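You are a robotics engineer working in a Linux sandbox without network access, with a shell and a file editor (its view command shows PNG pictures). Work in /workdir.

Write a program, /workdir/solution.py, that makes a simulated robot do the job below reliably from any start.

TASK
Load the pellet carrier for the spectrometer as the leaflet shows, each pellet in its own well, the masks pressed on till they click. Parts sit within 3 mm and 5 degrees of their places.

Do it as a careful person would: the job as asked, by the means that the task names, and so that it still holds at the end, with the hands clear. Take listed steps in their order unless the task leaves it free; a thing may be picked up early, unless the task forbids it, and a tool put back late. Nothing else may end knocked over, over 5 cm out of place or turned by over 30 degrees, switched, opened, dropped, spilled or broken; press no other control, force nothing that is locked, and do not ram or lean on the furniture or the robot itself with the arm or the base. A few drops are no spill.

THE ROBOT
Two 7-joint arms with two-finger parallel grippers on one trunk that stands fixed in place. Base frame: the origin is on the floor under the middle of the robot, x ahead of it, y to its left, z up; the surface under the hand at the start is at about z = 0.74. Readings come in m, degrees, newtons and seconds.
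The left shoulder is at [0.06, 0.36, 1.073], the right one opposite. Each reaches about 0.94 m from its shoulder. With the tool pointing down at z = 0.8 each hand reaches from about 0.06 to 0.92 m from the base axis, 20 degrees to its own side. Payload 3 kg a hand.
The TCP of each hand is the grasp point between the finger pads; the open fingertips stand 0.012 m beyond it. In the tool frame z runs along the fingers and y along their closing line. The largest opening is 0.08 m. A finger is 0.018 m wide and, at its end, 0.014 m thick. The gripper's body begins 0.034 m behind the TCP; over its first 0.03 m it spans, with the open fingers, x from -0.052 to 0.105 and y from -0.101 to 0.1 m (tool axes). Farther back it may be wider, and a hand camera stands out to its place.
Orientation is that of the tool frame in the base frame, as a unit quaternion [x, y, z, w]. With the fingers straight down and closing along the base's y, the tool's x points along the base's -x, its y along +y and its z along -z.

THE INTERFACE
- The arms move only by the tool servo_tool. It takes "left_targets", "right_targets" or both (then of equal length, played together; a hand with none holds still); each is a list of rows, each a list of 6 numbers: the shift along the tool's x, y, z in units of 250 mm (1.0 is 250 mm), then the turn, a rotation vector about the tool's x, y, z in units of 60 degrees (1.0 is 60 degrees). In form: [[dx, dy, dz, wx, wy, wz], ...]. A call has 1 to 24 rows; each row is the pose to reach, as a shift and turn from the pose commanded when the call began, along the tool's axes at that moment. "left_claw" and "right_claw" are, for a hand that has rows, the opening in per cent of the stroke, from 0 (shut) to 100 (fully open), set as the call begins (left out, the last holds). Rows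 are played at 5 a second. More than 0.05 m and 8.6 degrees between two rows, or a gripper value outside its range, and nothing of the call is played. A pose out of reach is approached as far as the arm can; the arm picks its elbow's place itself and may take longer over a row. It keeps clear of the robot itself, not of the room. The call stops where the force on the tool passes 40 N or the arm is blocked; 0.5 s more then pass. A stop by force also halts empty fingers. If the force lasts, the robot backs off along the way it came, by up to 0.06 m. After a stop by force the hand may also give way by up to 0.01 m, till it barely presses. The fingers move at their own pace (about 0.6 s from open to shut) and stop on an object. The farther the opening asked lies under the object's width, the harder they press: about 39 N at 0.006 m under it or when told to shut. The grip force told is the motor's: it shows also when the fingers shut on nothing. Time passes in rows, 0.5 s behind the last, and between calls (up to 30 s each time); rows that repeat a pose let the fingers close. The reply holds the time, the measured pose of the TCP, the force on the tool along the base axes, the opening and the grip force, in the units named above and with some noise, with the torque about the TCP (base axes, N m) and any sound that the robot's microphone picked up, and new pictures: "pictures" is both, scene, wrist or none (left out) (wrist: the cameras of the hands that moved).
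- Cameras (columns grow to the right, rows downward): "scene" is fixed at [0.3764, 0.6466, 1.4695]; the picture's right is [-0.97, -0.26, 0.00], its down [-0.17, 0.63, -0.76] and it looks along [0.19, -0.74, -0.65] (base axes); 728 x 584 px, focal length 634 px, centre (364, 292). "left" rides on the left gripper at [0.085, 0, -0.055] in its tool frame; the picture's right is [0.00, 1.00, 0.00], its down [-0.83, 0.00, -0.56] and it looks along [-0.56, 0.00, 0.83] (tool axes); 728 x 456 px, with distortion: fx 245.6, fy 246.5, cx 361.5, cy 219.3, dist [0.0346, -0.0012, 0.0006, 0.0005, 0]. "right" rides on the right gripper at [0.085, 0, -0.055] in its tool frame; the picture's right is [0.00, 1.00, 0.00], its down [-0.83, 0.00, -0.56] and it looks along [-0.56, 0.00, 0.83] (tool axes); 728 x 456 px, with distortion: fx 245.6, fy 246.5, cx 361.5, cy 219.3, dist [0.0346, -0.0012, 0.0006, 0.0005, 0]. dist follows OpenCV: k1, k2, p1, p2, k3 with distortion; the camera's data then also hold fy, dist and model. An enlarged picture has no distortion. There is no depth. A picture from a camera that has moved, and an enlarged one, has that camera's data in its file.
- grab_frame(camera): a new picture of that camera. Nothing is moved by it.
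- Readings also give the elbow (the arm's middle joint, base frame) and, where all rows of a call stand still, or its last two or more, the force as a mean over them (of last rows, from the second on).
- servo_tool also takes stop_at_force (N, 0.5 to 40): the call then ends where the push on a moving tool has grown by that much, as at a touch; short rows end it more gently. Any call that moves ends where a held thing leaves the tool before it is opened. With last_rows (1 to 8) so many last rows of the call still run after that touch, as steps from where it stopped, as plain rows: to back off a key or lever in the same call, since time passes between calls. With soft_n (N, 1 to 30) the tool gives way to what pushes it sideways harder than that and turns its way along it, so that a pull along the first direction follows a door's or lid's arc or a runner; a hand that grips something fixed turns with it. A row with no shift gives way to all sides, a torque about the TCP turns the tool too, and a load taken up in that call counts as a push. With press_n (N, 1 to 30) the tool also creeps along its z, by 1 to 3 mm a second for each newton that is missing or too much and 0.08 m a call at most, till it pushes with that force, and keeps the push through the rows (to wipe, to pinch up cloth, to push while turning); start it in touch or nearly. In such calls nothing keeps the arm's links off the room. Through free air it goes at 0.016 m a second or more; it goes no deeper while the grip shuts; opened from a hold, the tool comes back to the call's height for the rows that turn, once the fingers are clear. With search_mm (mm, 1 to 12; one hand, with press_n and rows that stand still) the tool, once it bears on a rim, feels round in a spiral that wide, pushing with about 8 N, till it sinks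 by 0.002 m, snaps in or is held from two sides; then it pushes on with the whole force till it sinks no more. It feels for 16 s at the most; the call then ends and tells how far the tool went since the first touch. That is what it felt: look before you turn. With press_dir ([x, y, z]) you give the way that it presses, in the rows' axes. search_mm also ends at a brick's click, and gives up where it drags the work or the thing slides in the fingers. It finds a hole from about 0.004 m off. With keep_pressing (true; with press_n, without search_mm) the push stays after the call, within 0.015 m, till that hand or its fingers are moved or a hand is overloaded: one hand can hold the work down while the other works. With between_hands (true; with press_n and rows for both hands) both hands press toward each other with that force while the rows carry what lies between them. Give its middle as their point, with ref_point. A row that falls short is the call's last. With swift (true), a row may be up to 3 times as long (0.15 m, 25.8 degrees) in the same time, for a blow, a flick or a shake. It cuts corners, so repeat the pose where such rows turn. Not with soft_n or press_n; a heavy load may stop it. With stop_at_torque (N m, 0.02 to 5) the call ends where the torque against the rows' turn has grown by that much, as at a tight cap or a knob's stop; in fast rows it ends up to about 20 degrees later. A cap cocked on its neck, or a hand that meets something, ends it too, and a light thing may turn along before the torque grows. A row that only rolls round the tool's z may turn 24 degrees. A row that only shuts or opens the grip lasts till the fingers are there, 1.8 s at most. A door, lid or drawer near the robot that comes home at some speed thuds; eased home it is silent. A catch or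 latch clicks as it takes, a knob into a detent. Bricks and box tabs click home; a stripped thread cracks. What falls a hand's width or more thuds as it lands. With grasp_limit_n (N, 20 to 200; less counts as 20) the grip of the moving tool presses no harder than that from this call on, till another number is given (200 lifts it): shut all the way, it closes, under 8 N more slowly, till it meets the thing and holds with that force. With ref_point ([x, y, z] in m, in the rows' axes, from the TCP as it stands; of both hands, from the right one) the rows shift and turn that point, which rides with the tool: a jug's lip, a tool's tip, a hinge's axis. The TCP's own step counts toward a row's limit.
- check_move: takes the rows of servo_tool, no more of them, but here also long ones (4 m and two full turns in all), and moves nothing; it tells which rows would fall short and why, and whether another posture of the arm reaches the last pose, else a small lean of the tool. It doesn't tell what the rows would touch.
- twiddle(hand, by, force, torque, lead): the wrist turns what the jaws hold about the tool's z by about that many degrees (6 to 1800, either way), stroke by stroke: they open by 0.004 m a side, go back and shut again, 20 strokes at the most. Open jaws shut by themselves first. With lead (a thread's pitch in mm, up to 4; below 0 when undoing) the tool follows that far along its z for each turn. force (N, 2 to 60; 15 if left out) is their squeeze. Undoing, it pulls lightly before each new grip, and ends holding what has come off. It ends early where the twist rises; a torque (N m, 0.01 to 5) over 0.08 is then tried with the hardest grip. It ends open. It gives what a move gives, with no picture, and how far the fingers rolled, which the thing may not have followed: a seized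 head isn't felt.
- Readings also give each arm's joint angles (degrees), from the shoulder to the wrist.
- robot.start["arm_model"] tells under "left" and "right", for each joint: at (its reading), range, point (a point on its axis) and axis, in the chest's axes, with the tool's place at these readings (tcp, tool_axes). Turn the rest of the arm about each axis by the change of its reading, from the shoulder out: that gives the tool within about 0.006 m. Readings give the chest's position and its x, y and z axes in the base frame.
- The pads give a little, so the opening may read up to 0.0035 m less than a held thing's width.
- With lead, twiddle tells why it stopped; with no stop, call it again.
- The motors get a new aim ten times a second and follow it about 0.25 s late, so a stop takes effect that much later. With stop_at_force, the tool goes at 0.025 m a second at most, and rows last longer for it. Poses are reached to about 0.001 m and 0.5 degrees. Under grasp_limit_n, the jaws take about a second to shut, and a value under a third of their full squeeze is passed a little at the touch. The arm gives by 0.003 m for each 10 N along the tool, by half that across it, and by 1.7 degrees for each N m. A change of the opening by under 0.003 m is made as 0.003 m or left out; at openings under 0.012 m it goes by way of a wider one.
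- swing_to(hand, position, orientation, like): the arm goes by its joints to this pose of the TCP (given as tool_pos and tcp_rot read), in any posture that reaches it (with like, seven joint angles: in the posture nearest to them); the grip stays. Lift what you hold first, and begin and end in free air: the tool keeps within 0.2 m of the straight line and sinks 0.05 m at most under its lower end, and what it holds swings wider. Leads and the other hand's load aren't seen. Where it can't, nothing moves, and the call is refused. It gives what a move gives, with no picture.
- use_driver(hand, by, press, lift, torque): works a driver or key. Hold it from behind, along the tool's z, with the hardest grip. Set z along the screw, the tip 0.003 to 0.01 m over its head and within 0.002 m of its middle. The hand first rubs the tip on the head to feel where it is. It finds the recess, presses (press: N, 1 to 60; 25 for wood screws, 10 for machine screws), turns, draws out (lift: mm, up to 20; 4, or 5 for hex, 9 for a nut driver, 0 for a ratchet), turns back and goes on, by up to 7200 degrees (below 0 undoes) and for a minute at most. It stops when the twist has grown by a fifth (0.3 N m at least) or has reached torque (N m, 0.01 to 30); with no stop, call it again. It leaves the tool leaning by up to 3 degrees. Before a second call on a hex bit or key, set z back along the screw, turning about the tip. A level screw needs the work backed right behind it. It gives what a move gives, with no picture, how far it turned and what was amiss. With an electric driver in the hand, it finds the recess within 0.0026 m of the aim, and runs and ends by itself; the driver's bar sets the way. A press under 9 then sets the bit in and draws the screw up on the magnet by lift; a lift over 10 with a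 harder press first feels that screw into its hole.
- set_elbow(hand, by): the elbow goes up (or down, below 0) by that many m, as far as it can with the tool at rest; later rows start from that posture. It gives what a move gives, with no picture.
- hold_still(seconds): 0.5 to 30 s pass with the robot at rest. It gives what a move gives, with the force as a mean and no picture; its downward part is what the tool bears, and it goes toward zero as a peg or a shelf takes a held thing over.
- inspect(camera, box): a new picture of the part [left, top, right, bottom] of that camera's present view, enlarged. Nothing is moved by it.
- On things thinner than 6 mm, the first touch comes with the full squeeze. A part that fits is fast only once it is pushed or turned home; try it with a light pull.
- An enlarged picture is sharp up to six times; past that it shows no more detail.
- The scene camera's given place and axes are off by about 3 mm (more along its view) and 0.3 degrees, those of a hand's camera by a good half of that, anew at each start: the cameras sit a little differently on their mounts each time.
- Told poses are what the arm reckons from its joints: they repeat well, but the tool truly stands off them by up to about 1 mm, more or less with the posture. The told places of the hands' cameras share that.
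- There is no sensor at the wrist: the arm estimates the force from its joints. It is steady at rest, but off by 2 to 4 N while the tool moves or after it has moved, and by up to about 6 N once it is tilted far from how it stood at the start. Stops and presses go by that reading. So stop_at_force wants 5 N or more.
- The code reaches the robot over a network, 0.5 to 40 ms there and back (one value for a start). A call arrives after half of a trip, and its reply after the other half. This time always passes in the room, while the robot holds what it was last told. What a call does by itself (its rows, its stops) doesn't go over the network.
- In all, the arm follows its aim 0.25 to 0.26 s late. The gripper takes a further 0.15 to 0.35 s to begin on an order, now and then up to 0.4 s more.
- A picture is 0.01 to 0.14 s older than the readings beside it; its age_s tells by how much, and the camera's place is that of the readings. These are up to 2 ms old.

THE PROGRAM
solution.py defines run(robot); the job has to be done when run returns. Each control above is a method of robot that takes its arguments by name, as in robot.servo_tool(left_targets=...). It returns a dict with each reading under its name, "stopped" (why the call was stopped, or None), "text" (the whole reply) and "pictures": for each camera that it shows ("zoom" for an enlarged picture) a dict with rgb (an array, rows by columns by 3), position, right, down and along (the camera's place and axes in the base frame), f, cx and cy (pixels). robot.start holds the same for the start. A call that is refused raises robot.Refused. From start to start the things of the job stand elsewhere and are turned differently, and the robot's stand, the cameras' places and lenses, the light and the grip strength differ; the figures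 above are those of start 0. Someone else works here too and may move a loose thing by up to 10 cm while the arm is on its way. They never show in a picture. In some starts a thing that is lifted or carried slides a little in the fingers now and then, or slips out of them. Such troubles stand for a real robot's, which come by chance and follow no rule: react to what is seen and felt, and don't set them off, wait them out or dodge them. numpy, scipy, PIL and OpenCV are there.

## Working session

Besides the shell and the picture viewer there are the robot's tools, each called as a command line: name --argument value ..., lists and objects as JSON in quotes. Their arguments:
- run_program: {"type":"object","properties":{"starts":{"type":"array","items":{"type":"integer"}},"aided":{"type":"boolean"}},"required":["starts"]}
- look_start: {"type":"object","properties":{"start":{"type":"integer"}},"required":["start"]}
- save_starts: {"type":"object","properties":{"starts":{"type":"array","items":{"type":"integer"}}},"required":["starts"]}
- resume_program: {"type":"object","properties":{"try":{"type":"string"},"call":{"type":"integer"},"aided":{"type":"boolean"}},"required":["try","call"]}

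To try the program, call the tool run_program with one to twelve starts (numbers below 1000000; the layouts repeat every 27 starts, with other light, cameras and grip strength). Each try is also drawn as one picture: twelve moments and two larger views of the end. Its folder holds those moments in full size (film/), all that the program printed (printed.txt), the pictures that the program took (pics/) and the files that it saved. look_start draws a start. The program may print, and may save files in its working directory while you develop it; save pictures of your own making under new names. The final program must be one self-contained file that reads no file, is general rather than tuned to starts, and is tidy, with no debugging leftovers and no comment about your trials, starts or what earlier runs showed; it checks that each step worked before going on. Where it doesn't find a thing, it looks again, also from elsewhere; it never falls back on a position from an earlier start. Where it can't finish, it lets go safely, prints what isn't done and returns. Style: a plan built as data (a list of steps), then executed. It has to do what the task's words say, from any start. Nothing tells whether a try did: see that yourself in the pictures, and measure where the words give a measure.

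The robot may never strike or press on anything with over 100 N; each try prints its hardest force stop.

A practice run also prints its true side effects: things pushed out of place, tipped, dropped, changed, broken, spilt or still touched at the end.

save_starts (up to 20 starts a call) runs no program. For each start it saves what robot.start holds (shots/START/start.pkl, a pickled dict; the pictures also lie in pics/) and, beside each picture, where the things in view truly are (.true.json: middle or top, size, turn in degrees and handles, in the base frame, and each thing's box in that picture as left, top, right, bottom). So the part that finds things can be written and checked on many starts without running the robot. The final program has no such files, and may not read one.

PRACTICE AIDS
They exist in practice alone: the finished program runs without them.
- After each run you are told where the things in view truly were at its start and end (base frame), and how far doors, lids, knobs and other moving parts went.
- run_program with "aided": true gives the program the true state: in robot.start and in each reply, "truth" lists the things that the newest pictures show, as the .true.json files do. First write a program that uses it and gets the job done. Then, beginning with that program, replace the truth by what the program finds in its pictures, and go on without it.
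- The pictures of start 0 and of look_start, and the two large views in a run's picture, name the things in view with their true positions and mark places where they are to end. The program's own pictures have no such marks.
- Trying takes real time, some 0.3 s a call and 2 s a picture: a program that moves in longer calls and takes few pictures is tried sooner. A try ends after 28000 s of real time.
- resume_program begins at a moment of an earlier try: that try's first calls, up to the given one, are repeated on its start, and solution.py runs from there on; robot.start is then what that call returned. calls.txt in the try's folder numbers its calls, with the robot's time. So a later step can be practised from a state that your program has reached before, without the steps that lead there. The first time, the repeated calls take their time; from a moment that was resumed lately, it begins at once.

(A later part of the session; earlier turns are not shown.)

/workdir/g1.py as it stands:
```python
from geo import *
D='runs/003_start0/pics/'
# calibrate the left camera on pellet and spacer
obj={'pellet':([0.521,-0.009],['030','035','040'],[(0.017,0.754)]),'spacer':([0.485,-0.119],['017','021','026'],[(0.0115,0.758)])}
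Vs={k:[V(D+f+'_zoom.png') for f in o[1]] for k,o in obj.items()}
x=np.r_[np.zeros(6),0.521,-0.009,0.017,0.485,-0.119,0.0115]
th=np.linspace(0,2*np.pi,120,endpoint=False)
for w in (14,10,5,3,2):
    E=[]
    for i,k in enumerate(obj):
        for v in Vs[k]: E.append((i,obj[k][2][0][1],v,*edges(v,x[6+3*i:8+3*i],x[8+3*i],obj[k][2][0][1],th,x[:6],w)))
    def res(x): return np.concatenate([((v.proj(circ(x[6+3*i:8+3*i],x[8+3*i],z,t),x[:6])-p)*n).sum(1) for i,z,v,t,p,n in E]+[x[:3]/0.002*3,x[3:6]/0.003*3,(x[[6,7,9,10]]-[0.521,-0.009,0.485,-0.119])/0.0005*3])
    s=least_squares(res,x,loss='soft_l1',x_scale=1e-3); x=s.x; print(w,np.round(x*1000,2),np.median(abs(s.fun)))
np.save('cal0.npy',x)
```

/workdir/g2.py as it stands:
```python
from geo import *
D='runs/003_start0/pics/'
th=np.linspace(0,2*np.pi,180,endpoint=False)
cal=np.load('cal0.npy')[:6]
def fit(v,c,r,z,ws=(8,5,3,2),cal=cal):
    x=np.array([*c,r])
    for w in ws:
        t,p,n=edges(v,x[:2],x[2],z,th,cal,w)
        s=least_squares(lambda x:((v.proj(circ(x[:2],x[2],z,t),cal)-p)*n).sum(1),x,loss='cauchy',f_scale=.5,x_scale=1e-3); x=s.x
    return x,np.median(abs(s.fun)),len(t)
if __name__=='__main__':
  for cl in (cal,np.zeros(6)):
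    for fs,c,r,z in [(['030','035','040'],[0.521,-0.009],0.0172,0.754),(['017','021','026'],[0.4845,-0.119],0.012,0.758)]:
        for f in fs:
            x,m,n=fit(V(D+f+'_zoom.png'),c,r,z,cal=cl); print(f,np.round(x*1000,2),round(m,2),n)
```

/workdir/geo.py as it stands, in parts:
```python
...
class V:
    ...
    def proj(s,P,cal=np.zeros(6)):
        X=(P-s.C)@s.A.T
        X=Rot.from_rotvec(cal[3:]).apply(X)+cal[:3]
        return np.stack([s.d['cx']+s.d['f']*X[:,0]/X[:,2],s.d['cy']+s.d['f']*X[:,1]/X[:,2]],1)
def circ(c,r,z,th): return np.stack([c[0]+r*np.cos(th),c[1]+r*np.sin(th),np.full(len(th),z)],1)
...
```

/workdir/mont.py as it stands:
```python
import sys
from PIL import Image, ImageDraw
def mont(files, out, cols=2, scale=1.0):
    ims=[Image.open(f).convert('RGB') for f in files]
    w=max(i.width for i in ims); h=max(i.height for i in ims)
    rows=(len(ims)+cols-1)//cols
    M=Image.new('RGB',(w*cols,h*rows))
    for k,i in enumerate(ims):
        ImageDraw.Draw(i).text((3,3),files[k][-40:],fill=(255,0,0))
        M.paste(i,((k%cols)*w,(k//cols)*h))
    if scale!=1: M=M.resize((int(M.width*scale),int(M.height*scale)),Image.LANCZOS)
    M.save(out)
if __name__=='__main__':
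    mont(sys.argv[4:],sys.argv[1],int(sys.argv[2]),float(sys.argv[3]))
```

```bash
cd /workdir; sed -i 's/0.521,-0.009,0.017,0.485,-0.119,0.0115\]/0.520,-0.009,0.0164,0.4838,-0.119,0.0119]/; s/x=np.r_\[np.zeros(6)/x=np.r_[np.load("cal0.npy")[:6]/; s/(14,10,5,3,2)/(4,3,2,2)/; s/0.0005\*3/0.001*2/' g1.py; python3 g1.py
cat > g3.py <<'E'
from g2 import *
from PIL import Image, ImageDraw
import sys
def hough(vs,c,R,Z,cal):
    H=np.zeros((len(Z),len(R)))
    t=np.linspace(0,2*np.pi,90,endpoint=False)
    for v in vs:
        for i,z in enumerate(Z):
            P=np.concatenate([circ(c,r,z,t) for r in R]); p=v.proj(P,cal)
            P=np.concatenate([circ(c,r,z,t+1e-3) for r in R]); d=v.proj(P,cal)-p; d/=np.linalg.norm(d,axis=1)[:,None]; n=np.stack([d[:,1],-d[:,0]],1)
            G=0
            for g in v.g:
                a=map_coordinates(g,(p+.5*n).T[::-1],order=1,mode='nearest')-map_coordinates(g,(p-.5*n).T[::-1],order=1,mode='nearest'); G=G+a*a
            H[i]+=np.minimum(np.sqrt(G),0.5).reshape(len(R),-1).mean(1)
    return H
def peaks(H,R,Z,k=10):
    from scipy.ndimage import maximum_filter
    m=(H==maximum_filter(H,(7,5))); I=np.argwhere(m); I=I[np.argsort(-H[m])][:k]
    return [(round(float(R[j])*1e3,1),round(float(Z[i]-0.74)*1e3,1),round(float(H[i,j]),2)) for i,j in I]
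if __name__=='__main__':
  R=np.arange(0.010,0.030,0.0001); Z=np.arange(0.738,0.774,0.0002)
  for name,fs,c,r,z in [('pellet',['030','035','040'],[0.520,-0.009],0.0164,0.754),('spacer',['017','021','026'],[0.4838,-0.119],0.012,0.758),('holder',['003','008','012'],[0.556,0.106],0.0208,0.77),('well',['044','049','053'],[0.611,-0.0995],0.0256,0.7565)]:
    vs=[V(D+f+'_zoom.png') for f in fs]; cs=[]
    if name in('holder','well'):
        best=max(((hough(vs,(c[0]+dx,c[1]+dy),np.arange(r-.001,r+.001,.0002),np.arange(z-.002,z+.002,.0005),cal).max(),dx,dy) for dx in np.arange(-.002,.0021,.0005) for dy in np.arange(-.003,.0031,.0005))); print(best); c=[c[0]+best[1],c[1]+best[2]]
    else:
      for v in vs:
        x,m,n=fit(v,c,r,z,ws=(3,2,2)); cs.append(x[:2]); print(name,np.round(x*1000,2),round(m,2),n)
      c=np.mean(cs,0)
    H=hough(vs,c,R,Z,cal); print(name,c,peaks(H,R,Z,12))
    Image.fromarray((H[::-1]/H.max()*255).astype(np.uint8)).resize((400,720)).save(f'pics/h_{name}.png')
E
python3 g3.py; python3 mont.py pics/m1.png 4 1 pics/h_{pellet,spacer,holder,well}.png
```

```text
4 [-1.7800e+00 -1.8100e+00  1.2600e+00 -3.4000e-01 -1.8000e+00  4.3700e+00
  5.2086e+02 -9.0800e+00  1.6370e+01  4.8469e+02 -1.1926e+02  1.1890e+01] 0.3795141013513207
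3 [-1.7300e+00 -1.8300e+00  1.2500e+00 -3.9000e-01 -2.1600e+00  4.3100e+00
  5.2087e+02 -9.0900e+00  1.6370e+01  4.8470e+02 -1.1927e+02  1.1890e+01] 0.46938892197375637
2 [-1.7300e+00 -1.8300e+00  1.2500e+00 -3.9000e-01 -2.1300e+00  4.3300e+00
  5.2086e+02 -9.0900e+00  1.6370e+01  4.8470e+02 -1.1927e+02  1.1890e+01] 0.4871136136014136
2 [-1.7300e+00 -1.8300e+00  1.2500e+00 -3.9000e-01 -2.1400e+00  4.3200e+00
  5.2087e+02 -9.0900e+00  1.6370e+01  4.8470e+02 -1.1927e+02  1.1890e+01] 0.4903082498481531
pellet [521.01  -9.21  16.38] 0.24 180
pellet [520.69  -9.    16.37] 0.24 180
pellet [520.85  -9.07  16.38] 0.23 180
pellet [ 0.52084955 -0.00908954] [(16.4, 13.8, 1.5), (16.4, 14.0, 1.5), (16.3, 13.8, 1.5), (19.0, 14.0, 1.44), (19.9, 13.0, 1.19), (19.3, 11.8, 1.07), (20.6, 2.0, 0.94), (20.8, 1.0, 0.93), (16.8, 9.6, 0.84), (16.1, 16.2, 0.84), (15.8, 17.8, 0.83), (18.5, 16.2, 0.82)]
spacer [ 484.59 -119.15   11.89] 0.21 180
spacer [ 484.83 -119.34   11.88] 0.24 180
spacer [ 484.74 -119.31   11.89] 0.24 180
spacer [ 0.48471837 -0.11926464] [(12.0, 18.0, 1.5), (11.8, 18.2, 1.5), (11.9, 18.2, 1.5), (12.0, 18.2, 1.5), (11.9, 18.0, 1.5), (11.8, 18.0, 1.5), (12.0, 17.8, 1.5), (11.9, 17.8, 1.5), (20.0, 17.0, 1.46), (19.0, 18.0, 1.14), (10.6, 16.4, 1.04), (10.4, 19.4, 0.99)]
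(np.float64(1.156249776237747), np.float64(0.0015), np.float64(0.0005))
holder [np.float64(0.5575), np.float64(0.1065)] [(22.6, 29.4, 1.25), (21.4, 29.4, 1.18), (22.8, 28.4, 1.15), (20.6, 28.6, 1.14), (21.8, 27.4, 1.04), (25.1, 21.0, 1.03), (23.8, 26.8, 0.91), (23.0, 21.4, 0.89), (24.4, 20.2, 0.89), (24.4, 24.8, 0.87), (20.3, 30.8, 0.85), (23.2, 30.8, 0.82)]
(np.float64(0.540634087016043), np.float64(0.002), np.float64(0.001))
well [np.float64(0.613), np.float64(-0.0985)] [(25.3, 22.2, 0.83), (24.8, 21.6, 0.8), (27.0, 23.4, 0.64), (27.9, 19.4, 0.63), (27.9, 9.2, 0.63), (27.2, 20.0, 0.62), (24.9, 24.0, 0.62), (26.3, 10.2, 0.6), (26.7, 24.4, 0.59), (25.7, 19.2, 0.58), (25.0, 25.4, 0.57), (27.0, 9.6, 0.57)]
```

View /workdir/pics/m1.png

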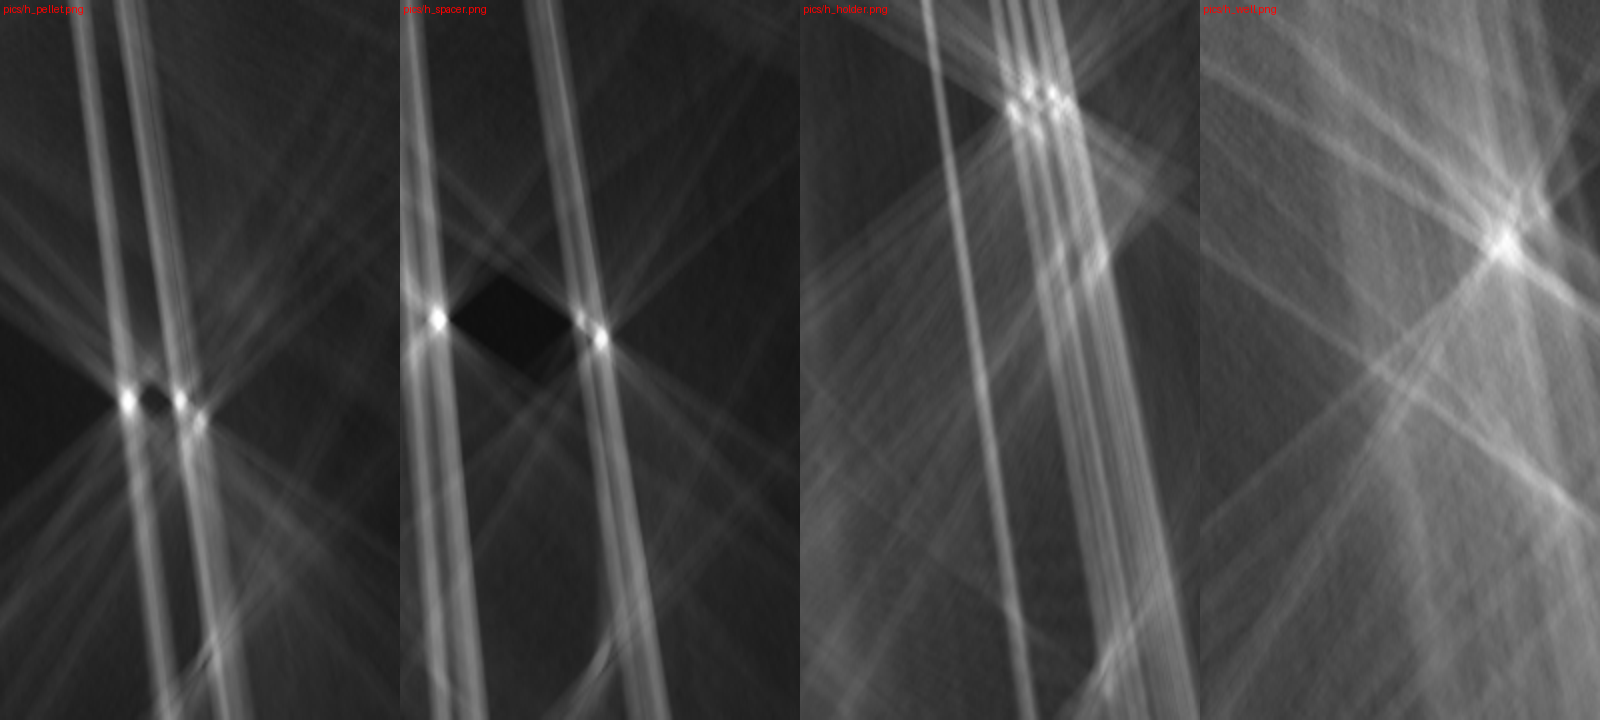

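```bash
cd /workdir; cat > g4.py <<'E'
from g3 import *
from scipy.optimize import minimize
R=np.arange(0.012,0.032,0.0001); Z=np.arange(0.738,0.774,0.0002)
for name,fs,c,r,z in [('holder',['008','012'],[0.557,0.106],0.022,0.769),('well',['044','049','053'],[0.612,-0.0985],0.026,0.763),('mask',['064','068'],[0.423,-0.285],0.027,0.755)]:
    vs=[V(D+f+'_zoom.png') for f in fs]
    cl=cal if name!='mask' else np.zeros(6)
    if name=='mask':
        for v in vs+[V(D+'059_zoom.png')]:
            for z in (0.754,0.756,0.758):
              best=max(((hough([v],(c[0]+dx,c[1]+dy),np.arange(r-.002,r+.002,.0002),[z],cl).max(),dx,dy) for dx in np.arange(-.004,.0041,.0004) for dy in np.arange(-.003,.0031,.0004))); print(z,best)
        vs=vs[:1]
    else:
        best=max(((hough(vs,(c[0]+dx,c[1]+dy),np.arange(r-.0015,r+.0015,.0002),np.arange(z-.0015,z+.0015,.0003),cl).max(),dx,dy) for dx in np.arange(-.0015,.0016,.0002) for dy in np.arange(-.001,.0011,.0002))); print(best); c=[c[0]+best[1],c[1]+best[2]]
        H=hough(vs,c,R,Z,cl); print(name,c,peaks(H,R,Z,12))
        Image.fromarray((H[::-1]/H.max()*255).astype(np.uint8)).resize((400,720)).save(f'pics/h_{name}.png')
E
python3 g4.py; python3 - <<'E'
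from PIL import Image
M=Image.new('RGB',(1700,720))
M.paste(Image.open('/workdir/runs/003_start0/pics/008_zoom.png').crop((200,50,520,380)).resize((700,720),Image.LANCZOS),(0,0))
M.paste(Image.open('/workdir/pics/h_holder.png'),(700,0));M.paste(Image.open('/workdir/pics/h_well.png'),(1100,0)); M.save('/workdir/pics/m1.png')
E
```

```text
(np.float64(0.8824358837064292), np.float64(-0.0008999999999999998), np.float64(0.0007999999999999999))
holder [np.float64(0.5561), np.float64(0.10679999999999999)] [(22.3, 30.2, 0.88), (21.6, 31.0, 0.8), (20.3, 29.6, 0.73), (20.8, 29.0, 0.7), (21.6, 28.6, 0.7), (21.0, 30.4, 0.68), (24.5, 22.6, 0.58), (23.0, 27.6, 0.54), (24.6, 1.2, 0.53), (24.1, 21.4, 0.53), (24.9, 1.8, 0.52), (24.4, 28.0, 0.51)]
(np.float64(1.1105615964579623), np.float64(0.0013000000000000012), np.float64(0.0005999999999999998))
well [np.float64(0.6133), np.float64(-0.0979)] [(25.2, 21.6, 1.11), (26.5, 23.8, 0.85), (27.4, 19.6, 0.66), (26.9, 20.0, 0.65), (27.6, 9.2, 0.63), (26.3, 10.2, 0.63), (26.8, 9.6, 0.62), (25.5, 10.8, 0.62), (24.9, 11.4, 0.6), (24.2, 13.2, 0.58), (23.8, 22.4, 0.58), (24.4, 26.0, 0.56)]
0.754 (np.float64(0.49959653249808567), np.float64(0.0016000000000000025), np.float64(-0.0009999999999999992))
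0.756 (np.float64(0.49974315981188216), np.float64(0.0004000000000000019), np.float64(-0.0009999999999999992))
0.758 (np.float64(0.4997293643380574), np.float64(-0.0007999999999999986), np.float64(-0.0009999999999999992))
0.754 (np.float64(0.4995607388300109), np.float64(0.002800000000000003), np.float64(-0.0009999999999999992))
0.756 (np.float64(0.49983754666776464), np.float64(0.0004000000000000019), np.float64(-0.0009999999999999992))
0.758 (np.float64(0.5), np.float64(-0.001999999999999999), np.float64(-0.0009999999999999992))
0.754 (np.float64(0.35974726787098094), np.float64(0.0004000000000000019), np.float64(-0.0009999999999999992))
0.756 (np.float64(0.3608980620984369), np.float64(1.734723475976807e-18), np.float64(-0.0009999999999999992))
0.758 (np.float64(0.3604625924441303), np.float64(0.0004000000000000019), np.float64(-0.000599999999999999))
```

View /workdir/pics/m1.png

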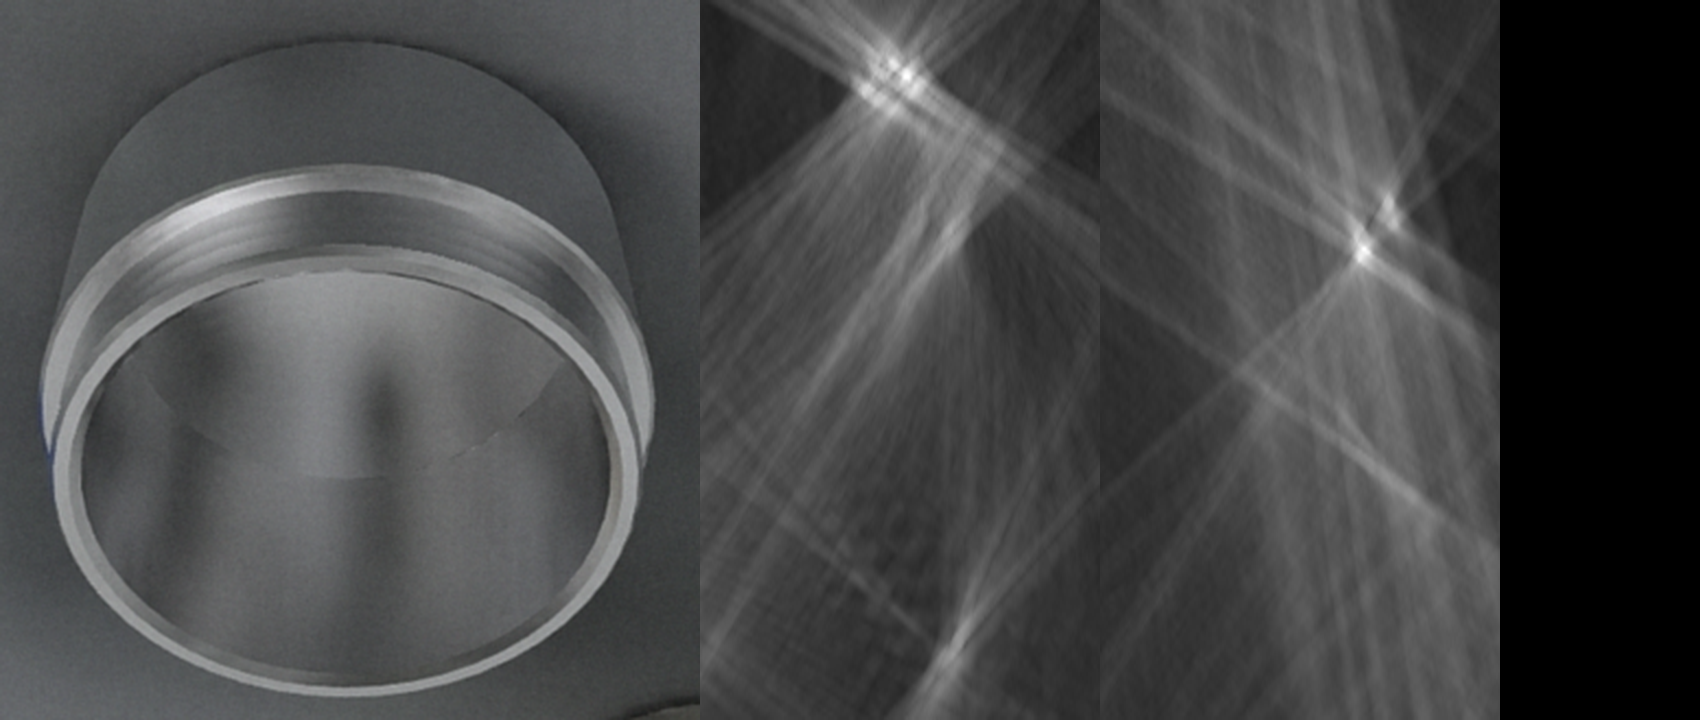

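```bash
cd /workdir; cat > truth.py <<'E'
import json,glob,numpy as np
def truth(s):
    T={}
    for f in glob.glob(f'/workdir/shots/{s}/pics/*.true.json'):
        for t in json.load(open(f))['things']:
            T[(t['name'],tuple(t['centre']))]=t
    return list(T.values())
E
python3 - <<'E'
from truth import *
for s in range(14):
    T=truth(s); c=[t for t in T if t['name']=='pellet carrier'][0]['centre']
    P=[t for t in T if t['name']!='pellet carrier']
    o=[]
    for t in P:
        p=np.array(t['centre'][:2]); d=min(np.linalg.norm(p-[0.06,0.36]),np.linalg.norm(p-[0.06,-0.36]))
        if d>0.76: o.append((t['name'][:6],t['centre'][:2],round(float(d),3)))
    X=np.array([t['centre'][:2] for t in P]); D=np.linalg.norm(X[:,None]-X[None],axis=2)+np.eye(len(X))
    dc=np.hypot(np.maximum(abs(X[:,0]-c[0])-.042,0),np.maximum(abs(X[:,1]-c[1])-.179,0))
    print(s,c[:2],'minsep %.3f car %.3f'%(D.min(),dc.min()),o)
E
python3 - <<'E'
import pickle
d=pickle.load(open('/workdir/shots/0/start.pkl','rb')); print(list(d)); print(d['arm_model']['left'])
for s in range(14):
    d=pickle.load(open(f'/workdir/shots/{s}/start.pkl','rb')); p=d['pictures']
    print(s,[(k,p[k]['rgb'].shape[:2],p[k]['f'],p[k]['cx'],p[k]['cy'],p[k].get('dist',[0])[0]) for k in p], d['arm_model']['left']['point'][0])
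E
```

```text
0 [0.611, -0.157] minsep 0.083 car 0.048 [('steel ', [0.858, 0.13], 0.83)]
1 [0.592, -0.104] minsep 0.078 car 0.049 [('limest', [0.78, -0.102], 0.765), ('mangan', [0.782, -0.013], 0.801)]
2 [0.6, -0.112] minsep 0.079 car 0.047 [('steel ', [0.869, 0.158], 0.834), ('spacer', [0.9, 0.244], 0.848), ('bauxit', [0.769, -0.049], 0.774), ('mangan', [0.785, 0.037], 0.794)]
3 [0.591, -0.022] minsep 0.069 car 0.046 [('steel ', [0.881, 0.291], 0.824)]
4 [0.643, 0.004] minsep 0.073 car 0.041 [('spacer', [0.853, 0.354], 0.793), ('iron o', [0.813, -0.201], 0.77), ('limest', [0.825, -0.379], 0.765), ('steel ', [0.918, 0.267], 0.863), ('bauxit', [0.836, 0.149], 0.804), ('spacer', [0.755, 0.029], 0.77)]
5 [0.58, -0.002] minsep 0.077 car 0.055 [('iron o', [0.784, -0.039], 0.792), ('spacer', [0.816, 0.278], 0.76), ('steel ', [0.909, 0.249], 0.856)]
6 [0.643, -0.046] minsep 0.077 car 0.048 [('spacer', [0.81, 0.106], 0.792), ('iron o', [0.846, -0.113], 0.824), ('spacer', [0.868, 0.203], 0.823), ('bauxit', [0.764, 0.02], 0.782), ('spacer', [0.84, 0.035], 0.845), ('mangan', [0.944, -0.333], 0.884)]
7 [0.643, -0.046] minsep 0.077 car 0.046 [('spacer', [0.812, 0.094], 0.798), ('iron o', [0.797, -0.069], 0.792), ('steel ', [0.906, 0.186], 0.864), ('steel ', [0.859, 0.282], 0.803), ('spacer', [0.775, 0.01], 0.796)]
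8 [0.593, 0.104] minsep 0.075 car 0.045 [('bauxit', [0.782, 0.068], 0.779), ('mangan', [0.821, -0.27], 0.766), ('spacer', [0.842, 0.398], 0.783)]
9 [0.593, -0.096] minsep 0.080 car 0.062 [('spacer', [0.866, 0.161], 0.83), ('spacer', [0.892, 0.242], 0.84), ('copper', [0.774, -0.004], 0.798)]
10 [0.593, 0.004] minsep 0.072 car 0.068 [('spacer', [0.891, 0.276], 0.835)]
11 [0.643, 0.054] minsep 0.088 car 0.045 [('iron o', [0.838, -0.229], 0.789), ('spacer', [0.841, 0.292], 0.784), ('limest', [0.814, 0.049], 0.816), ('spacer', [0.93, 0.299], 0.872), ('spacer', [0.938, 0.398], 0.879), ('mangan', [0.74, -0.003], 0.768), ('spacer', [0.815, 0.196], 0.773), ('copper', [0.808, -0.108], 0.789)]
12 [0.593, -0.046] minsep 0.077 car 0.063 [('steel ', [0.843, 0.312], 0.784), ('bauxit', [0.788, -0.081], 0.78), ('steel ', [0.836, 0.234], 0.786), ('spacer', [0.785, 0.012], 0.804)]
13 [0.607, 0.026] minsep 0.081 car 0.046 [('iron o', [0.797, -0.138], 0.77), ('spacer', [0.865, 0.261], 0.811), ('bauxit', [0.764, -0.041], 0.773)]
['stopped', 'text', 'time_s', 'left_tool_pos', 'left_tcp_rot', 'left_ft_force', 'left_wrist_torque', 'left_finger_gap', 'left_grasp_force', 'left_joint angles', 'left_elbow', 'right_tool_pos', 'right_tcp_rot', 'right_ft_force', 'right_wrist_torque', 'right_finger_gap', 'right_grasp_force', 'right_joint angles', 'right_elbow', 'chest position', 'chest axes', 'pictures', 'arm_model']
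{'at': [33.38, 6.51, 6.37, 123.76, -0.94, 49.75, 40.32], 'range': [[-164.0, 164.0], [-99.0, 99.0], [-164.0, 164.0], [6.0, 174.0], [-164.0, 164.0], [-33.0, 179.0], [-209.0, 119.0]], 'point': [[0.06, 0.36, 0.0], [0.06, 0.36, 0.0], [0.0899, 0.3403, 0.314], [0.1529, 0.2878, 0.3047], [0.418, 0.0647, 0.1196], [0.418, 0.0647, 0.1196], [0.4851, 0.0078, 0.0126]], 'axis': [[0.0, 0.0, -1.0], [0.5501, 0.8351, 0.0], [-0.0947, 0.0624, -0.9935], [0.6388, 0.7693, -0.0126], [-0.5821, 0.4939, 0.6459], [0.6469, 0.7625, 0.0], [-0.0002, 0.0002, 1.0]], 'slides': [False, False, False, False, False, False, False], 'tcp': [0.4851, 0.0078, -0.0874], 'tool_axes': [[-1.0, -0.0002, -0.0002], [-0.0002, 1.0, -0.0002], [0.0002, -0.0002, -1.0]]}
0 [('scene', (584, 728), 633.9, 364.0, 292.0, 0), ('right', (456, 728), 245.6, 361.5, 219.3, np.float64(0.0346)), ('left', (456, 728), 245.6, 361.5, 219.3, np.float64(0.0346))] [0.06, 0.36, 0.0]
1 [('scene', (584, 728), 802.3, 364.0, 292.0, 0), ('right', (456, 728), 245.6, 361.5, 219.3, np.float64(0.0346)), ('left', (456, 728), 245.6, 361.5, 219.3, np.float64(0.0346))] [0.06, 0.36, 0.0]
2 [('scene', (584, 728), 586.9, 364.0, 292.0, 0), ('right', (456, 728), 245.6, 361.5, 219.3, np.float64(0.0346)), ('left', (456, 728), 245.6, 361.5, 219.3, np.float64(0.0346))] [0.06, 0.36, 0.0]
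3 [('scene', (584, 728), 658.0, 364.0, 292.0, 0), ('right', (456, 728), 245.6, 361.5, 219.3, np.float64(0.0346)), ('left', (456, 728), 245.6, 361.5, 219.3, np.float64(0.0346))] [0.06, 0.36, 0.0]
4 [('scene', (584, 728), 548.9, 364.0, 292.0, 0), ('right', (456, 728), 245.6, 361.5, 219.3, np.float64(0.0346)), ('left', (456, 728), 245.6, 361.5, 219.3, np.float64(0.0346))] [0.06, 0.36, 0.0]
5 [('scene', (584, 728), 659.0, 364.0, 292.0, 0), ('right', (456, 728), 245.6, 361.5, 219.3, np.float64(0.0346)), ('left', (456, 728), 245.6, 361.5, 219.3, np.float64(0.0346))] [0.06, 0.36, 0.0]
6 [('scene', (584, 728), 639.6, 364.0, 292.0, 0), ('right', (456, 728), 245.6, 361.5, 219.3, np.float64(0.0346)), ('left', (456, 728), 245.6, 361.5, 219.3, np.float64(0.0346))] [0.06, 0.36, 0.0]
7 [('scene', (584, 728), 690.0, 364.0, 292.0, 0), ('right', (456, 728), 245.6, 361.5, 219.3, np.float64(0.0346)), ('left', (456, 728), 245.6, 361.5, 219.3, np.float64(0.0346))] [0.06, 0.36, 0.0]
8 [('scene', (584, 728), 710.0, 364.0, 292.0, 0), ('right', (456, 728), 245.6, 361.5, 219.3, np.float64(0.0346)), ('left', (456, 728), 245.6, 361.5, 219.3, np.float64(0.0346))] [0.06, 0.36, 0.0]
9 [('scene', (584, 728), 610.6, 364.0, 292.0, 0), ('right', (456, 728), 245.6, 361.5, 219.3, np.float64(0.0346)), ('left', (456, 728), 245.6, 361.5, 219.3, np.float64(0.0346))] [0.06, 0.36, 0.0]
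10 [('scene', (584, 728), 802.3, 364.0, 292.0, 0), ('right', (456, 728), 245.6, 361.5, 219.3, np.float64(0.0346)), ('left', (456, 728), 245.6, 361.5, 219.3, np.float64(0.0346))] [0.06, 0.36, 0.0]
11 [('scene', (584, 728), 726.0, 364.0, 292.0, 0), ('right', (456, 728), 245.6, 361.5, 219.3, np.float64(0.0346)), ('left', (456, 728), 245.6, 361.5, 219.3, np.float64(0.0346))] [0.06, 0.36, 0.0]
12 [('scene', (584, 728), 754.3, 364.0, 292.0, 0), ('right', (456, 728), 245.6, 361.5, 219.3, np.float64(0.0346)), ('left', (456, 728), 245.6, 361.5, 219.3, np.float64(0.0346))] [0.06, 0.36, 0.0]
13 [('scene', (584, 728), 782.4, 364.0, 292.0, 0), ('right', (456, 728), 245.6, 361.5, 219.3, np.float64(0.0346)), ('left', (456, 728), 245.6, 361.5, 219.3, np.float64(0.0346))] [0.06, 0.36, 0.0]
```

```bash
cd /workdir; cat > g5.py <<'E'
from geo import *
from truth import truth
def solve(v,px):
    def corners(x):
        cx,cy,a,w,h,l=x; u=np.array([np.sin(a),-np.cos(a),0]); n=np.array([np.cos(a),np.sin(a),0]); up=n*np.sin(l)+np.array([0,0,np.cos(l)]); c=np.array([cx,cy,0.741])
        return np.array([c-u*w/2,c+u*w/2,c-u*w/2+up*h,c+u*w/2+up*h])
    ok=[i for i,p in enumerate(px) if p]
    s=least_squares(lambda x:np.r_[(v.proj(corners(x))[ok]-np.array([px[i] for i in ok])).ravel()],[0.85,0,0,0.35,0.28,0.5]); return s.x,abs(s.fun).max()
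for s,f,px in [(0,'runs/001_start0/pics/001_zoom.png',[(345,558),(558,284),(85,250),(389,23)])]+[(s,f'shots/{s}/pics/000_scene.png',[((x-((s-1)%3)*655.2)/.9,(y-(((s-1)%6)//3)*525.6)/.9) for x,y in p]) for s,p in {2:[(803,318),(877,203),(681,201),(801,93)],5:[(803,850),(899,727),(677,691),(817,600)],6:[(1693,722),(1787,847),(1773,583),(1912,708)],8:[(1016,192),(1132,322),(1094,54),(1252,148)],1:[(386,231),(464,318),(440,139),(533,215)],10:[(227,700),(422,675),(201,570),(426,544)]}.items()]:
    x,e=solve(V(f),px); c=[t for t in truth(s) if t['name']=='pellet carrier'][0]
    print(s,np.round(x[:2],3),np.round(x[:2]-c['centre'][:2],3),np.round(np.degrees(x[[2,5]]),1),np.round(x[3:5],3),round(e,1),c['yaw'])
E
python3 g5.py
```

```text
0 [ 0.826 -0.162] [ 0.215 -0.005] [-3.8 30.1] [0.423 0.303] 0.6 -91.0
2 [ 0.832 -0.102] [0.232 0.01 ] [-0.1 29.7] [0.409 0.301] 2.6 -93.0
5 [ 0.834 -0.036] [ 0.254 -0.034] [ 1.7 29.2] [0.417 0.303] 0.5 -91.0
6 [ 0.878 -0.076] [ 0.235 -0.03 ] [ 2.3 28.3] [0.387 0.305] 4.5 -90.0
8 [0.848 0.11 ] [0.255 0.006] [ 0.2 29.5] [0.42  0.298] 0.4 -90.0
1 [ 0.83  -0.105] [ 0.238 -0.001] [ 2.1 30.1] [0.404 0.294] 0.0 -89.0
10 [0.826 0.002] [ 0.233 -0.002] [-1.8 31.7] [0.424 0.299] 0.6 -90.0
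```

```bash
cd /workdir; cat > g6.py <<'E'
from g2 import *
import cv2
def ortho(v,x0,x1,y0,y1,z,res,cal):
    X,Y=np.meshgrid(np.arange(x1,x0,-res),np.arange(y1,y0,-res),indexing='ij')
    P=np.stack([X.ravel(),Y.ravel(),np.full(X.size,z)],1)
    Q=Rot.from_rotvec(cal[3:]).apply((P-v.C)@v.A.T)+cal[:3]
    K=np.array([[v.d['f'],0,v.d['cx']],[0,v.d.get('fy',v.d['f']),v.d['cy']],[0,0,1]])
    p=cv2.projectPoints(Q,np.zeros(3),np.zeros(3),K,np.array(v.d.get('dist',[0]*5),float))[0].reshape(*X.shape,2).astype(np.float32)
    return cv2.remap(v.rgb,p[...,0],p[...,1],cv2.INTER_CUBIC)
if __name__=='__main__':
  o=ortho(V(D+'048_left.png'),0.55,0.67,-0.35,0.05,0.764,0.00025,cal)
  o2=ortho(V(D+'016_left.png'),0.55,0.67,-0.35,0.05,0.764,0.00025,cal)
  o=np.vstack([o,o2]); o=(255*(o/255.)**0.6).astype(np.uint8)
  cv2.imwrite('pics/m1.png',o[:,:,::-1])
  v=V(D+'044_zoom.png')
  for y in (-0.0979,-0.033,-0.163):
    print(fit(v,[0.6133+(y+.098)*.017,y],0.0253,0.7617,ws=(8,5,3,2)))
E
python3 g6.py
```

```text
(array([ 0.6130357 , -0.09788244,  0.02530201]), np.float64(0.6230717103592942), 84)
(array([ 0.61547278, -0.03202624,  0.02568106]), np.float64(0.2854160382800529), 97)
(array([ 0.61756627, -0.16008875,  0.02043364]), np.float64(0.4239313796651279), 75)
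```

View /workdir/pics/m1.png

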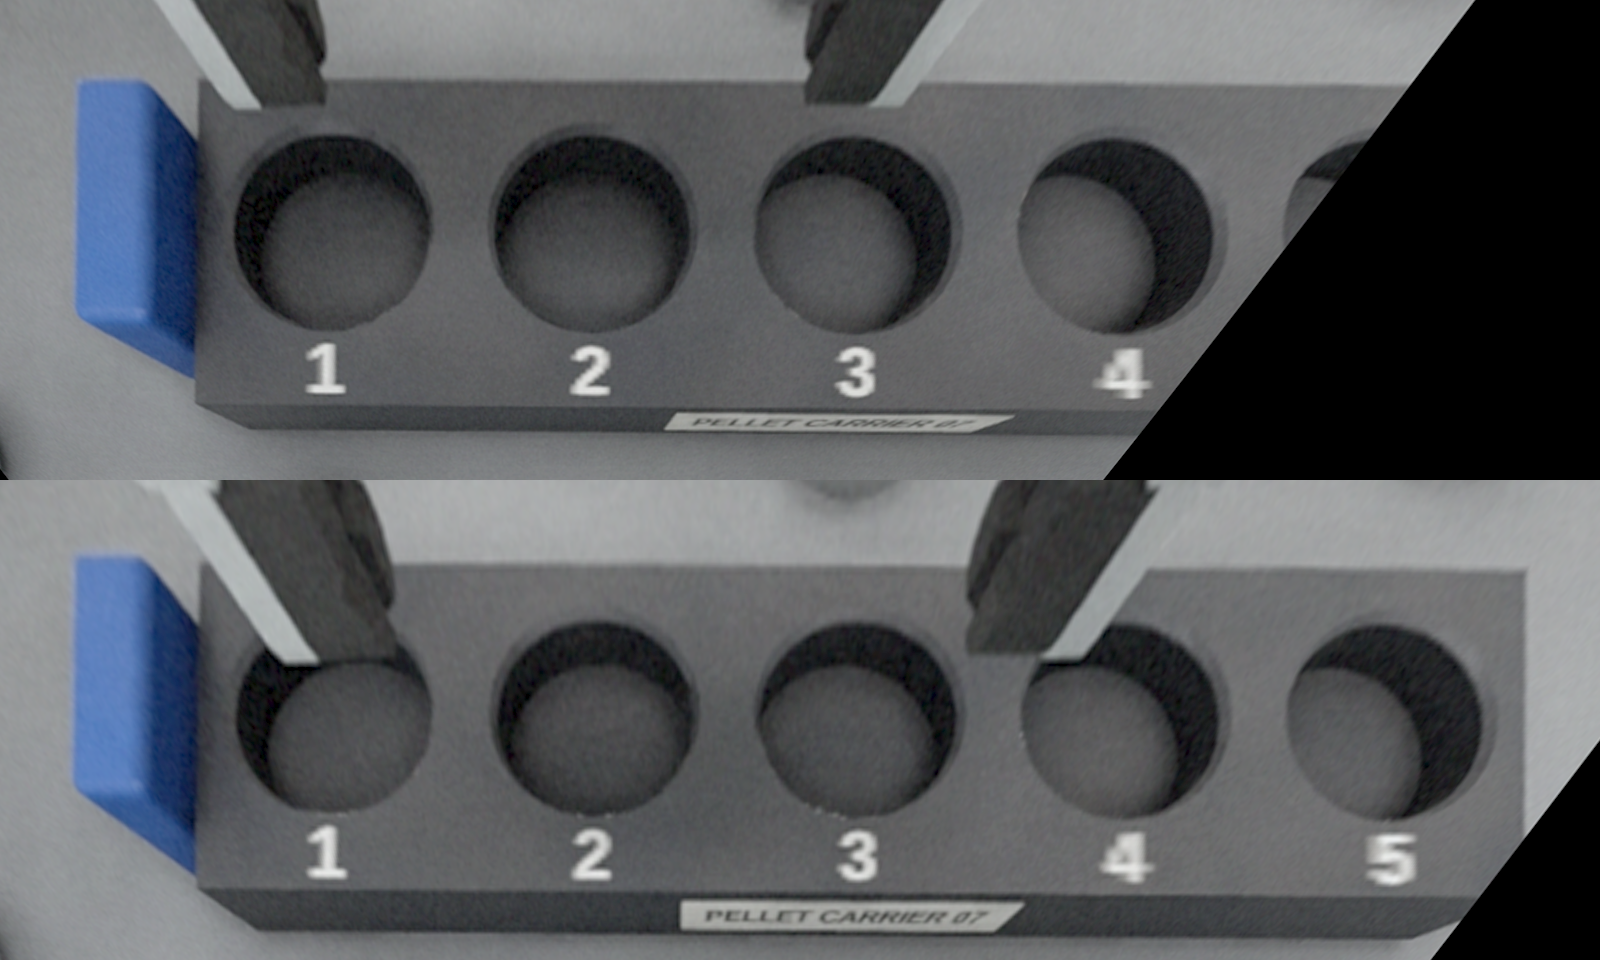

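```bash
cd /workdir; cat > base.py <<'E'
import numpy as np, cv2, time
from scipy.spatial.transform import Rotation as Rot
R0=np.diag([-1.,1.,-1.])
def rot(yaw,tilt=0): return Rot.from_euler('z',yaw,degrees=True).as_matrix()@R0@Rot.from_euler('y',tilt,degrees=True).as_matrix()
class Arm:
    def __init__(s,robot,side):
        s.robot=robot; s.side=side; s.take(robot.start); s.yaw=0; s.tilt=0
    def take(s,r):
        s.r=r
        s.p=np.array(r[s.side+'_tool_pos']); s.R=Rot.from_quat(r[s.side+'_tcp_rot']).as_matrix()
        s.gap=r[s.side+'_finger_gap']; s.F=np.array(r[s.side+'_ft_force']); s.q=np.array(r[s.side+'_joint angles'])
        return r
    def go(s,p,yaw=None,tilt=None,claw=None,step=0.04,hold=0,**kw):
        a=np.r_[s.p,s.yaw,s.tilt]; b=np.r_[p,s.yaw if yaw is None else yaw,s.tilt if tilt is None else tilt]
        n=max(1,int(np.ceil(max(np.linalg.norm((b-a)[:3])/step,np.linalg.norm((b-a)[3:])/7.5))))
        W=[a+(b-a)*k/n for k in range(1,n+1)]+[b]*hold; s.goal=b
        while W:
            w,W=W[:22],W[22:]
            rows=[[*(s.R.T@(x[:3]-s.p)/0.25),*(Rot.from_matrix(s.R.T@rot(*x[3:])).as_rotvec(degrees=True)/60)] for x in w]
            k={s.side+'_targets':[[float(x) for x in r] for r in rows]}
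            if claw is not None: k[s.side+'_claw']=claw
            r=s.take(s.robot.servo_tool(**k,**{a:b for a,b in kw.items() if a!='pictures' or not W})); s.yaw,s.tilt=w[-1][3:]
            if r['stopped']: break
        return r
    def show(s,tag):
        extra=[l for l in s.r['text'].split('\n') if not l.startswith(('left_','right_','chest','time_s','left joints','right joints'))]
        print(tag,'t',s.r['time_s'],'err',np.round((s.p-s.goal[:3])*1e3,1),np.round(Rot.from_matrix(s.R@rot(*s.goal[3:]).T).as_rotvec(degrees=True),2),'z %.1f'%((s.p[2]-.74)*1e3),'F',s.F,'gap',s.gap,s.r[s.side+'_grasp_force'],s.r['stopped'],extra)
    def claw(s,c,n=1,**kw):
        return s.take(s.robot.servo_tool(**{s.side+'_targets':[[0]*6]*n,s.side+'_claw':c},**kw))
    def zoom(s,P,rad):
        C=s.p+s.R@[0.085,0,-0.055]
        v=s.R.T@(np.array(P)-C)
        x,y,z=v[1],v@[-0.828,0,-0.5608],v@[-0.5608,0,0.828]
        x/=z;y/=z;k=1+0.0346*(x*x+y*y)
        u,w=361.5+245.6*x*k,219.3+246.5*y*k
        h=245.6*rad/z*np.sqrt(1+x*x+y*y)
        b=[max(0,u-h*1.6),max(0,w-h),min(728,u+h*1.6),min(456,w+h)]
        return s.robot.inspect(camera=s.side,box=[int(round(c)) for c in b])
E
cat > exp2.py <<'E'
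def run(robot):
    L=Arm(robot,'left'); Rr=Arm(robot,'right')
    W=np.array([0.6142,-0.0319]); T=0.74
    Rr.go([0.35,-0.5,0.98])
    def pick(A,xy,tip,dia,yaw):
        A.go([*xy,0.84],yaw,claw=(dia+16)/0.8); A.show('above')
        A.go([*xy,T+tip+0.012],step=0.02,hold=2); A.show('down')
        A.go([*xy,T+tip+0.012],hold=1); A.show('again')
        A.claw(0); A.show('shut')
        A.go([*xy,0.83],step=0.03); A.show('lift')
    def place(A,tip,bottom,rim,dia,yaw,drop=0):
        off=rot(yaw)@[0.035,0,0]
        A.go([*(W-off[:2]),0.83],yaw,hold=2); A.show('hover'); A.zoom([*W,T+rim+0.015],0.05); A.zoom(A.p+[0,0,-0.012],0.035)
        z=T+rim+tip+0.012+0.004
        A.go([*W,0.83]); A.go([*W,z],hold=2,step=0.02); A.show('over'); A.go([*W,z],hold=1); A.show('again')
        A.go([*W,T+bottom+tip+0.012],step=0.004,stop_at_force=10); A.show('in')
    pick(L,[0.557,0.106],0.014,50,-60); place(L,0.014,0.010,0.024,50,-90); L.claw(62/.8); L.show('open'); L.go([*W,0.83]); L.zoom([*W,0.775],0.045)
    pick(L,[0.634,0.148],0.011,40,0); place(L,0.011,0.029,0.042,40,-90); L.claw(50/.8); L.show('open'); L.go([*W,0.83]); L.zoom([*W,0.775],0.045)
    L.go([*W,0.83],claw=0,hold=4); L.go([*W,T+0.046+0.012]); L.go([*W,T+0.028+0.012],step=0.004,stop_at_force=8); L.show('probe'); L.go([*W,0.84])
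    pick(L,[0.521,-0.009],0.007,40,-30); place(L,0.007,0.032,0.042,40,-90); L.claw(50/.8); L.show('open'); L.go([*W,0.83]); L.zoom([*W,0.775],0.045)
    # far holder
    L.go([0.65,0.16,0.88],-190,25,claw=66/.8); L.show('turned'); print(L.q)
    L.go([0.83,0.135,0.82],-196,25,hold=2); L.show('far'); print(L.q); L.zoom([0.858,0.13,0.76],0.05)
    L.go([0.858,0.13,0.765],step=0.02,hold=2,pictures='both'); L.show('fardown'); print(L.q)
    L.claw(0); L.show('shut'); L.go([0.85,0.132,0.80],step=0.02); L.show('lift'); L.zoom(L.p,0.04)
    L.go([0.557,0.106,0.80],-196); L.go([0.557,0.106,0.775],hold=1);  L.go([0.557,0.106,0.760],step=0.004,stop_at_force=8); L.show('set'); L.claw(66/.8); L.go([0.557,0.106,0.85]); L.go([0.35,0.5,0.98],0,0)
    A=Rr
    pick(A,[0.423,-0.285],0.004,56,0); place(A,0.004,0.030,0.048,56,90)
    A.go(A.p,hold=6,press_n=28); A.show('press'); A.claw(70/.8); A.show('open'); A.go([*W,0.83]); A.zoom([*W,0.78],0.045)
    A.go([0.4,-0.3,0.95],0); robot.inspect(camera='scene',box=[280,280,400,380])
    print([t for t in A.zoom([0.43,-0.45,0.75],0.03)['truth'] if t['name']=='mask'])
E
cat base.py exp2.py > solution.py
```

```text
(no output)
```

run_program --starts '[0]' --aided true

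```text
start 0: the program ran to its end; ended at 103 s after 83 calls; force stops 0; side effects: none; picture: runs/004_start0/film.png
truly, at the start (base frame, m): pellet carrier middle [0.611, -0.157, 0.757], turned -91.0 degrees; steel holder middle [0.735, 0.021, 0.755], turned -115.0 degrees; spacer ring middle [0.682, 0.254, 0.749], turned 162.0 degrees; iron ore pellet middle [0.622, -0.519, 0.747], turned -150.0 degrees; steel holder middle [0.858, 0.13, 0.755], turned 172.0 degrees; spacer ring middle [0.634, 0.148, 0.749], turned 111.0 degrees; limestone pellet middle [0.749, -0.264, 0.747], turned 148.0 degrees; steel holder middle [0.494, 0.193, 0.755], turned 144.0 degrees; spacer ring middle [0.741, -0.091, 0.749], turned -47.0 degrees; bauxite pellet middle [0.72, -0.171, 0.747], turned 63.0 degrees; steel holder middle [0.557, 0.106, 0.755], turned -15.0 degrees; spacer ring middle [0.712, 0.109, 0.749], turned 0.0 degrees; manganese ore pellet middle [0.727, -0.351, 0.747], turned 152.0 degrees; steel holder middle [0.785, 0.201, 0.755], turned 96.0 degrees; spacer ring middle [0.485, -0.119, 0.749], turned 134.0 degrees; copper ore pellet middle [0.521, -0.009, 0.747], turned 145.0 degrees
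truly, at the end (base frame, m): pellet carrier middle [0.611, -0.157, 0.757], turned -91.0 degrees; steel holder middle [0.735, 0.021, 0.755], turned -115.0 degrees; spacer ring middle [0.682, 0.254, 0.749], turned 162.0 degrees; iron ore pellet middle [0.622, -0.519, 0.747], turned -150.0 degrees; steel holder middle [0.546, 0.118, 0.755], turned 126.0 degrees; spacer ring middle [0.506, 0.144, 0.749], turned 107.0 degrees; limestone pellet middle [0.749, -0.264, 0.747], turned 148.0 degrees; steel holder middle [0.494, 0.193, 0.755], turned 144.0 degrees; spacer ring middle [0.741, -0.091, 0.749], turned -47.0 degrees; bauxite pellet middle [0.72, -0.171, 0.747], turned 63.0 degrees; steel holder middle [0.617, -0.03, 0.764], turned -45.0 degrees; spacer ring middle [0.712, 0.109, 0.749], turned 0.0 degrees; manganese ore pellet middle [0.727, -0.351, 0.747], turned 152.0 degrees; steel holder middle [0.785, 0.201, 0.755], turned 96.0 degrees; spacer ring middle [0.485, -0.119, 0.749], turned 134.0 degrees; copper ore pellet middle [0.617, -0.03, 0.779], turned 89.0 degrees
0.9] [-0.08 -0.28 -0.35] z 139.1 F [ 0.9 -2.  -0.7] gap 0.0658 0.0 None []
[  -4.2   25.8   18.4  123.7  -53.    10.  -128.9]
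far t 62.3 err [-0.1  0.4 -1. ] [0.02 0.4  0.22] z 79.0 F [-0.8  0.6 -0.6] gap 0.0658 0.0 None []
[  -4.6   60.    26.4   77.2  -43.3   26.4 -155.3]
fardown t 64.1 err [ 0.3 -0.4  0.8] [ 0.2  -0.1   0.15] z 25.8 F [ 0.9 -0.5 -1.7] gap 0.0658 0.1 None []
[  -0.7   72.4   25.5   61.5  -42.4   28.1 -159.2]
shut t 65.7 err [ 0.4 -0.2  0.8] [ 0.2  -0.1   0.15] z 25.8 F [ 1.  -0.4 -1.7] gap 0.0491 39.1 None []
lift t 66.6 err [ 0.4  0.  -0.8] [ 0.19 -0.12 -0.33] z 59.2 F [ 0.6 -1.1 -3.6] gap 0.0491 39.0 None []
set t 70.9 err [ 1.2 -1.2 20.9] [-0.24 -0.04  0.06] z 40.9 F [-0.2 -1.2 -1.4] gap 0.0489 38.1 stopped in row 3 (left hand): the force on the tool changed by as much as was asked; the commanded pose now lies on the row's line, as far along as the tool got ["stopped in row 3 (left hand): the force on the tool changed by as much as was asked; the commanded pose now lies on the row's line, as far along as the tool got"]
above t 81.3 err [ 0.1 -0.6 -0.5] [-0.23  0.34 -0.11] z 99.5 F [-0.1  0.5 -0.3] gap 0.072 0.1 None []
down t 83.2 err [ 0.9 -0.2 -0.1] [ 0.   -0.34  0.  ] z 15.9 F [ 2.3 -0.3  0. ] gap 0.072 0.1 None []
again t 84.1 err [-0.2  0.5 -0.4] [-0.23  0.23  0.  ] z 15.6 F [ 1.2 -0.5 -0.8] gap 0.072 0.1 None []
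shut t 85.8 err [-0.2  0.5 -0.5] [-0.23  0.23  0.  ] z 15.5 F [ 1.3 -0.6 -0.8] gap 0.0507 38.5 None []
lift t 86.9 err [-1.1 -0.9 -0.1] [ 0.34 -0.11  0.  ] z 89.9 F [ 0.2 -0.7 -0.9] gap 0.0507 38.3 None []
hover t 90.3 err [ 0.8  0.7 -0.3] [ 0.08 -0.08 -0.16] z 89.7 F [-0.1 -1.2 -1.7] gap 0.0507 38.3 None []
over t 92.4 err [ 0.4 -0.5 -0.8] [-0.08 -0.24  0.  ] z 67.2 F [-1.  -0.4 -1. ] gap 0.0507 38.9 None []
again t 93.3 err [0.2 0.3 0.4] [-0.08 -0.24  0.  ] z 68.4 F [-0.9 -0.8 -0.4] gap 0.0507 38.3 None []
in t 95.1 err [0.7 0.9 8.2] [-0.08 -0.24 -0.16] z 54.2 F [0.6 0.1 0.6] gap 0.0507 38.6 stopped in row 6 (right hand): the force on the tool changed by as much as was asked; the commanded pose now lies on the row's line, as far along as the tool got ["stopped in row 6 (right hand): the force on the tool changed by as much as was asked; the commanded pose now lies on the row's line, as far along as the tool got"]
press t 97.0 err [ 0.5  0.1 -0.4] [ 0.16 -0.81  0.16] z 53.8 F [-6.  -3.4 26.7] gap 0.0507 38.4 None []
open t 99.2 err [ 1.   0.2 -0.4] [ 0.16 -0.81  0.16] z 53.8 F [ 1.1 -1.3  0.5] gap 0.0697 0.1 None []
[]
```

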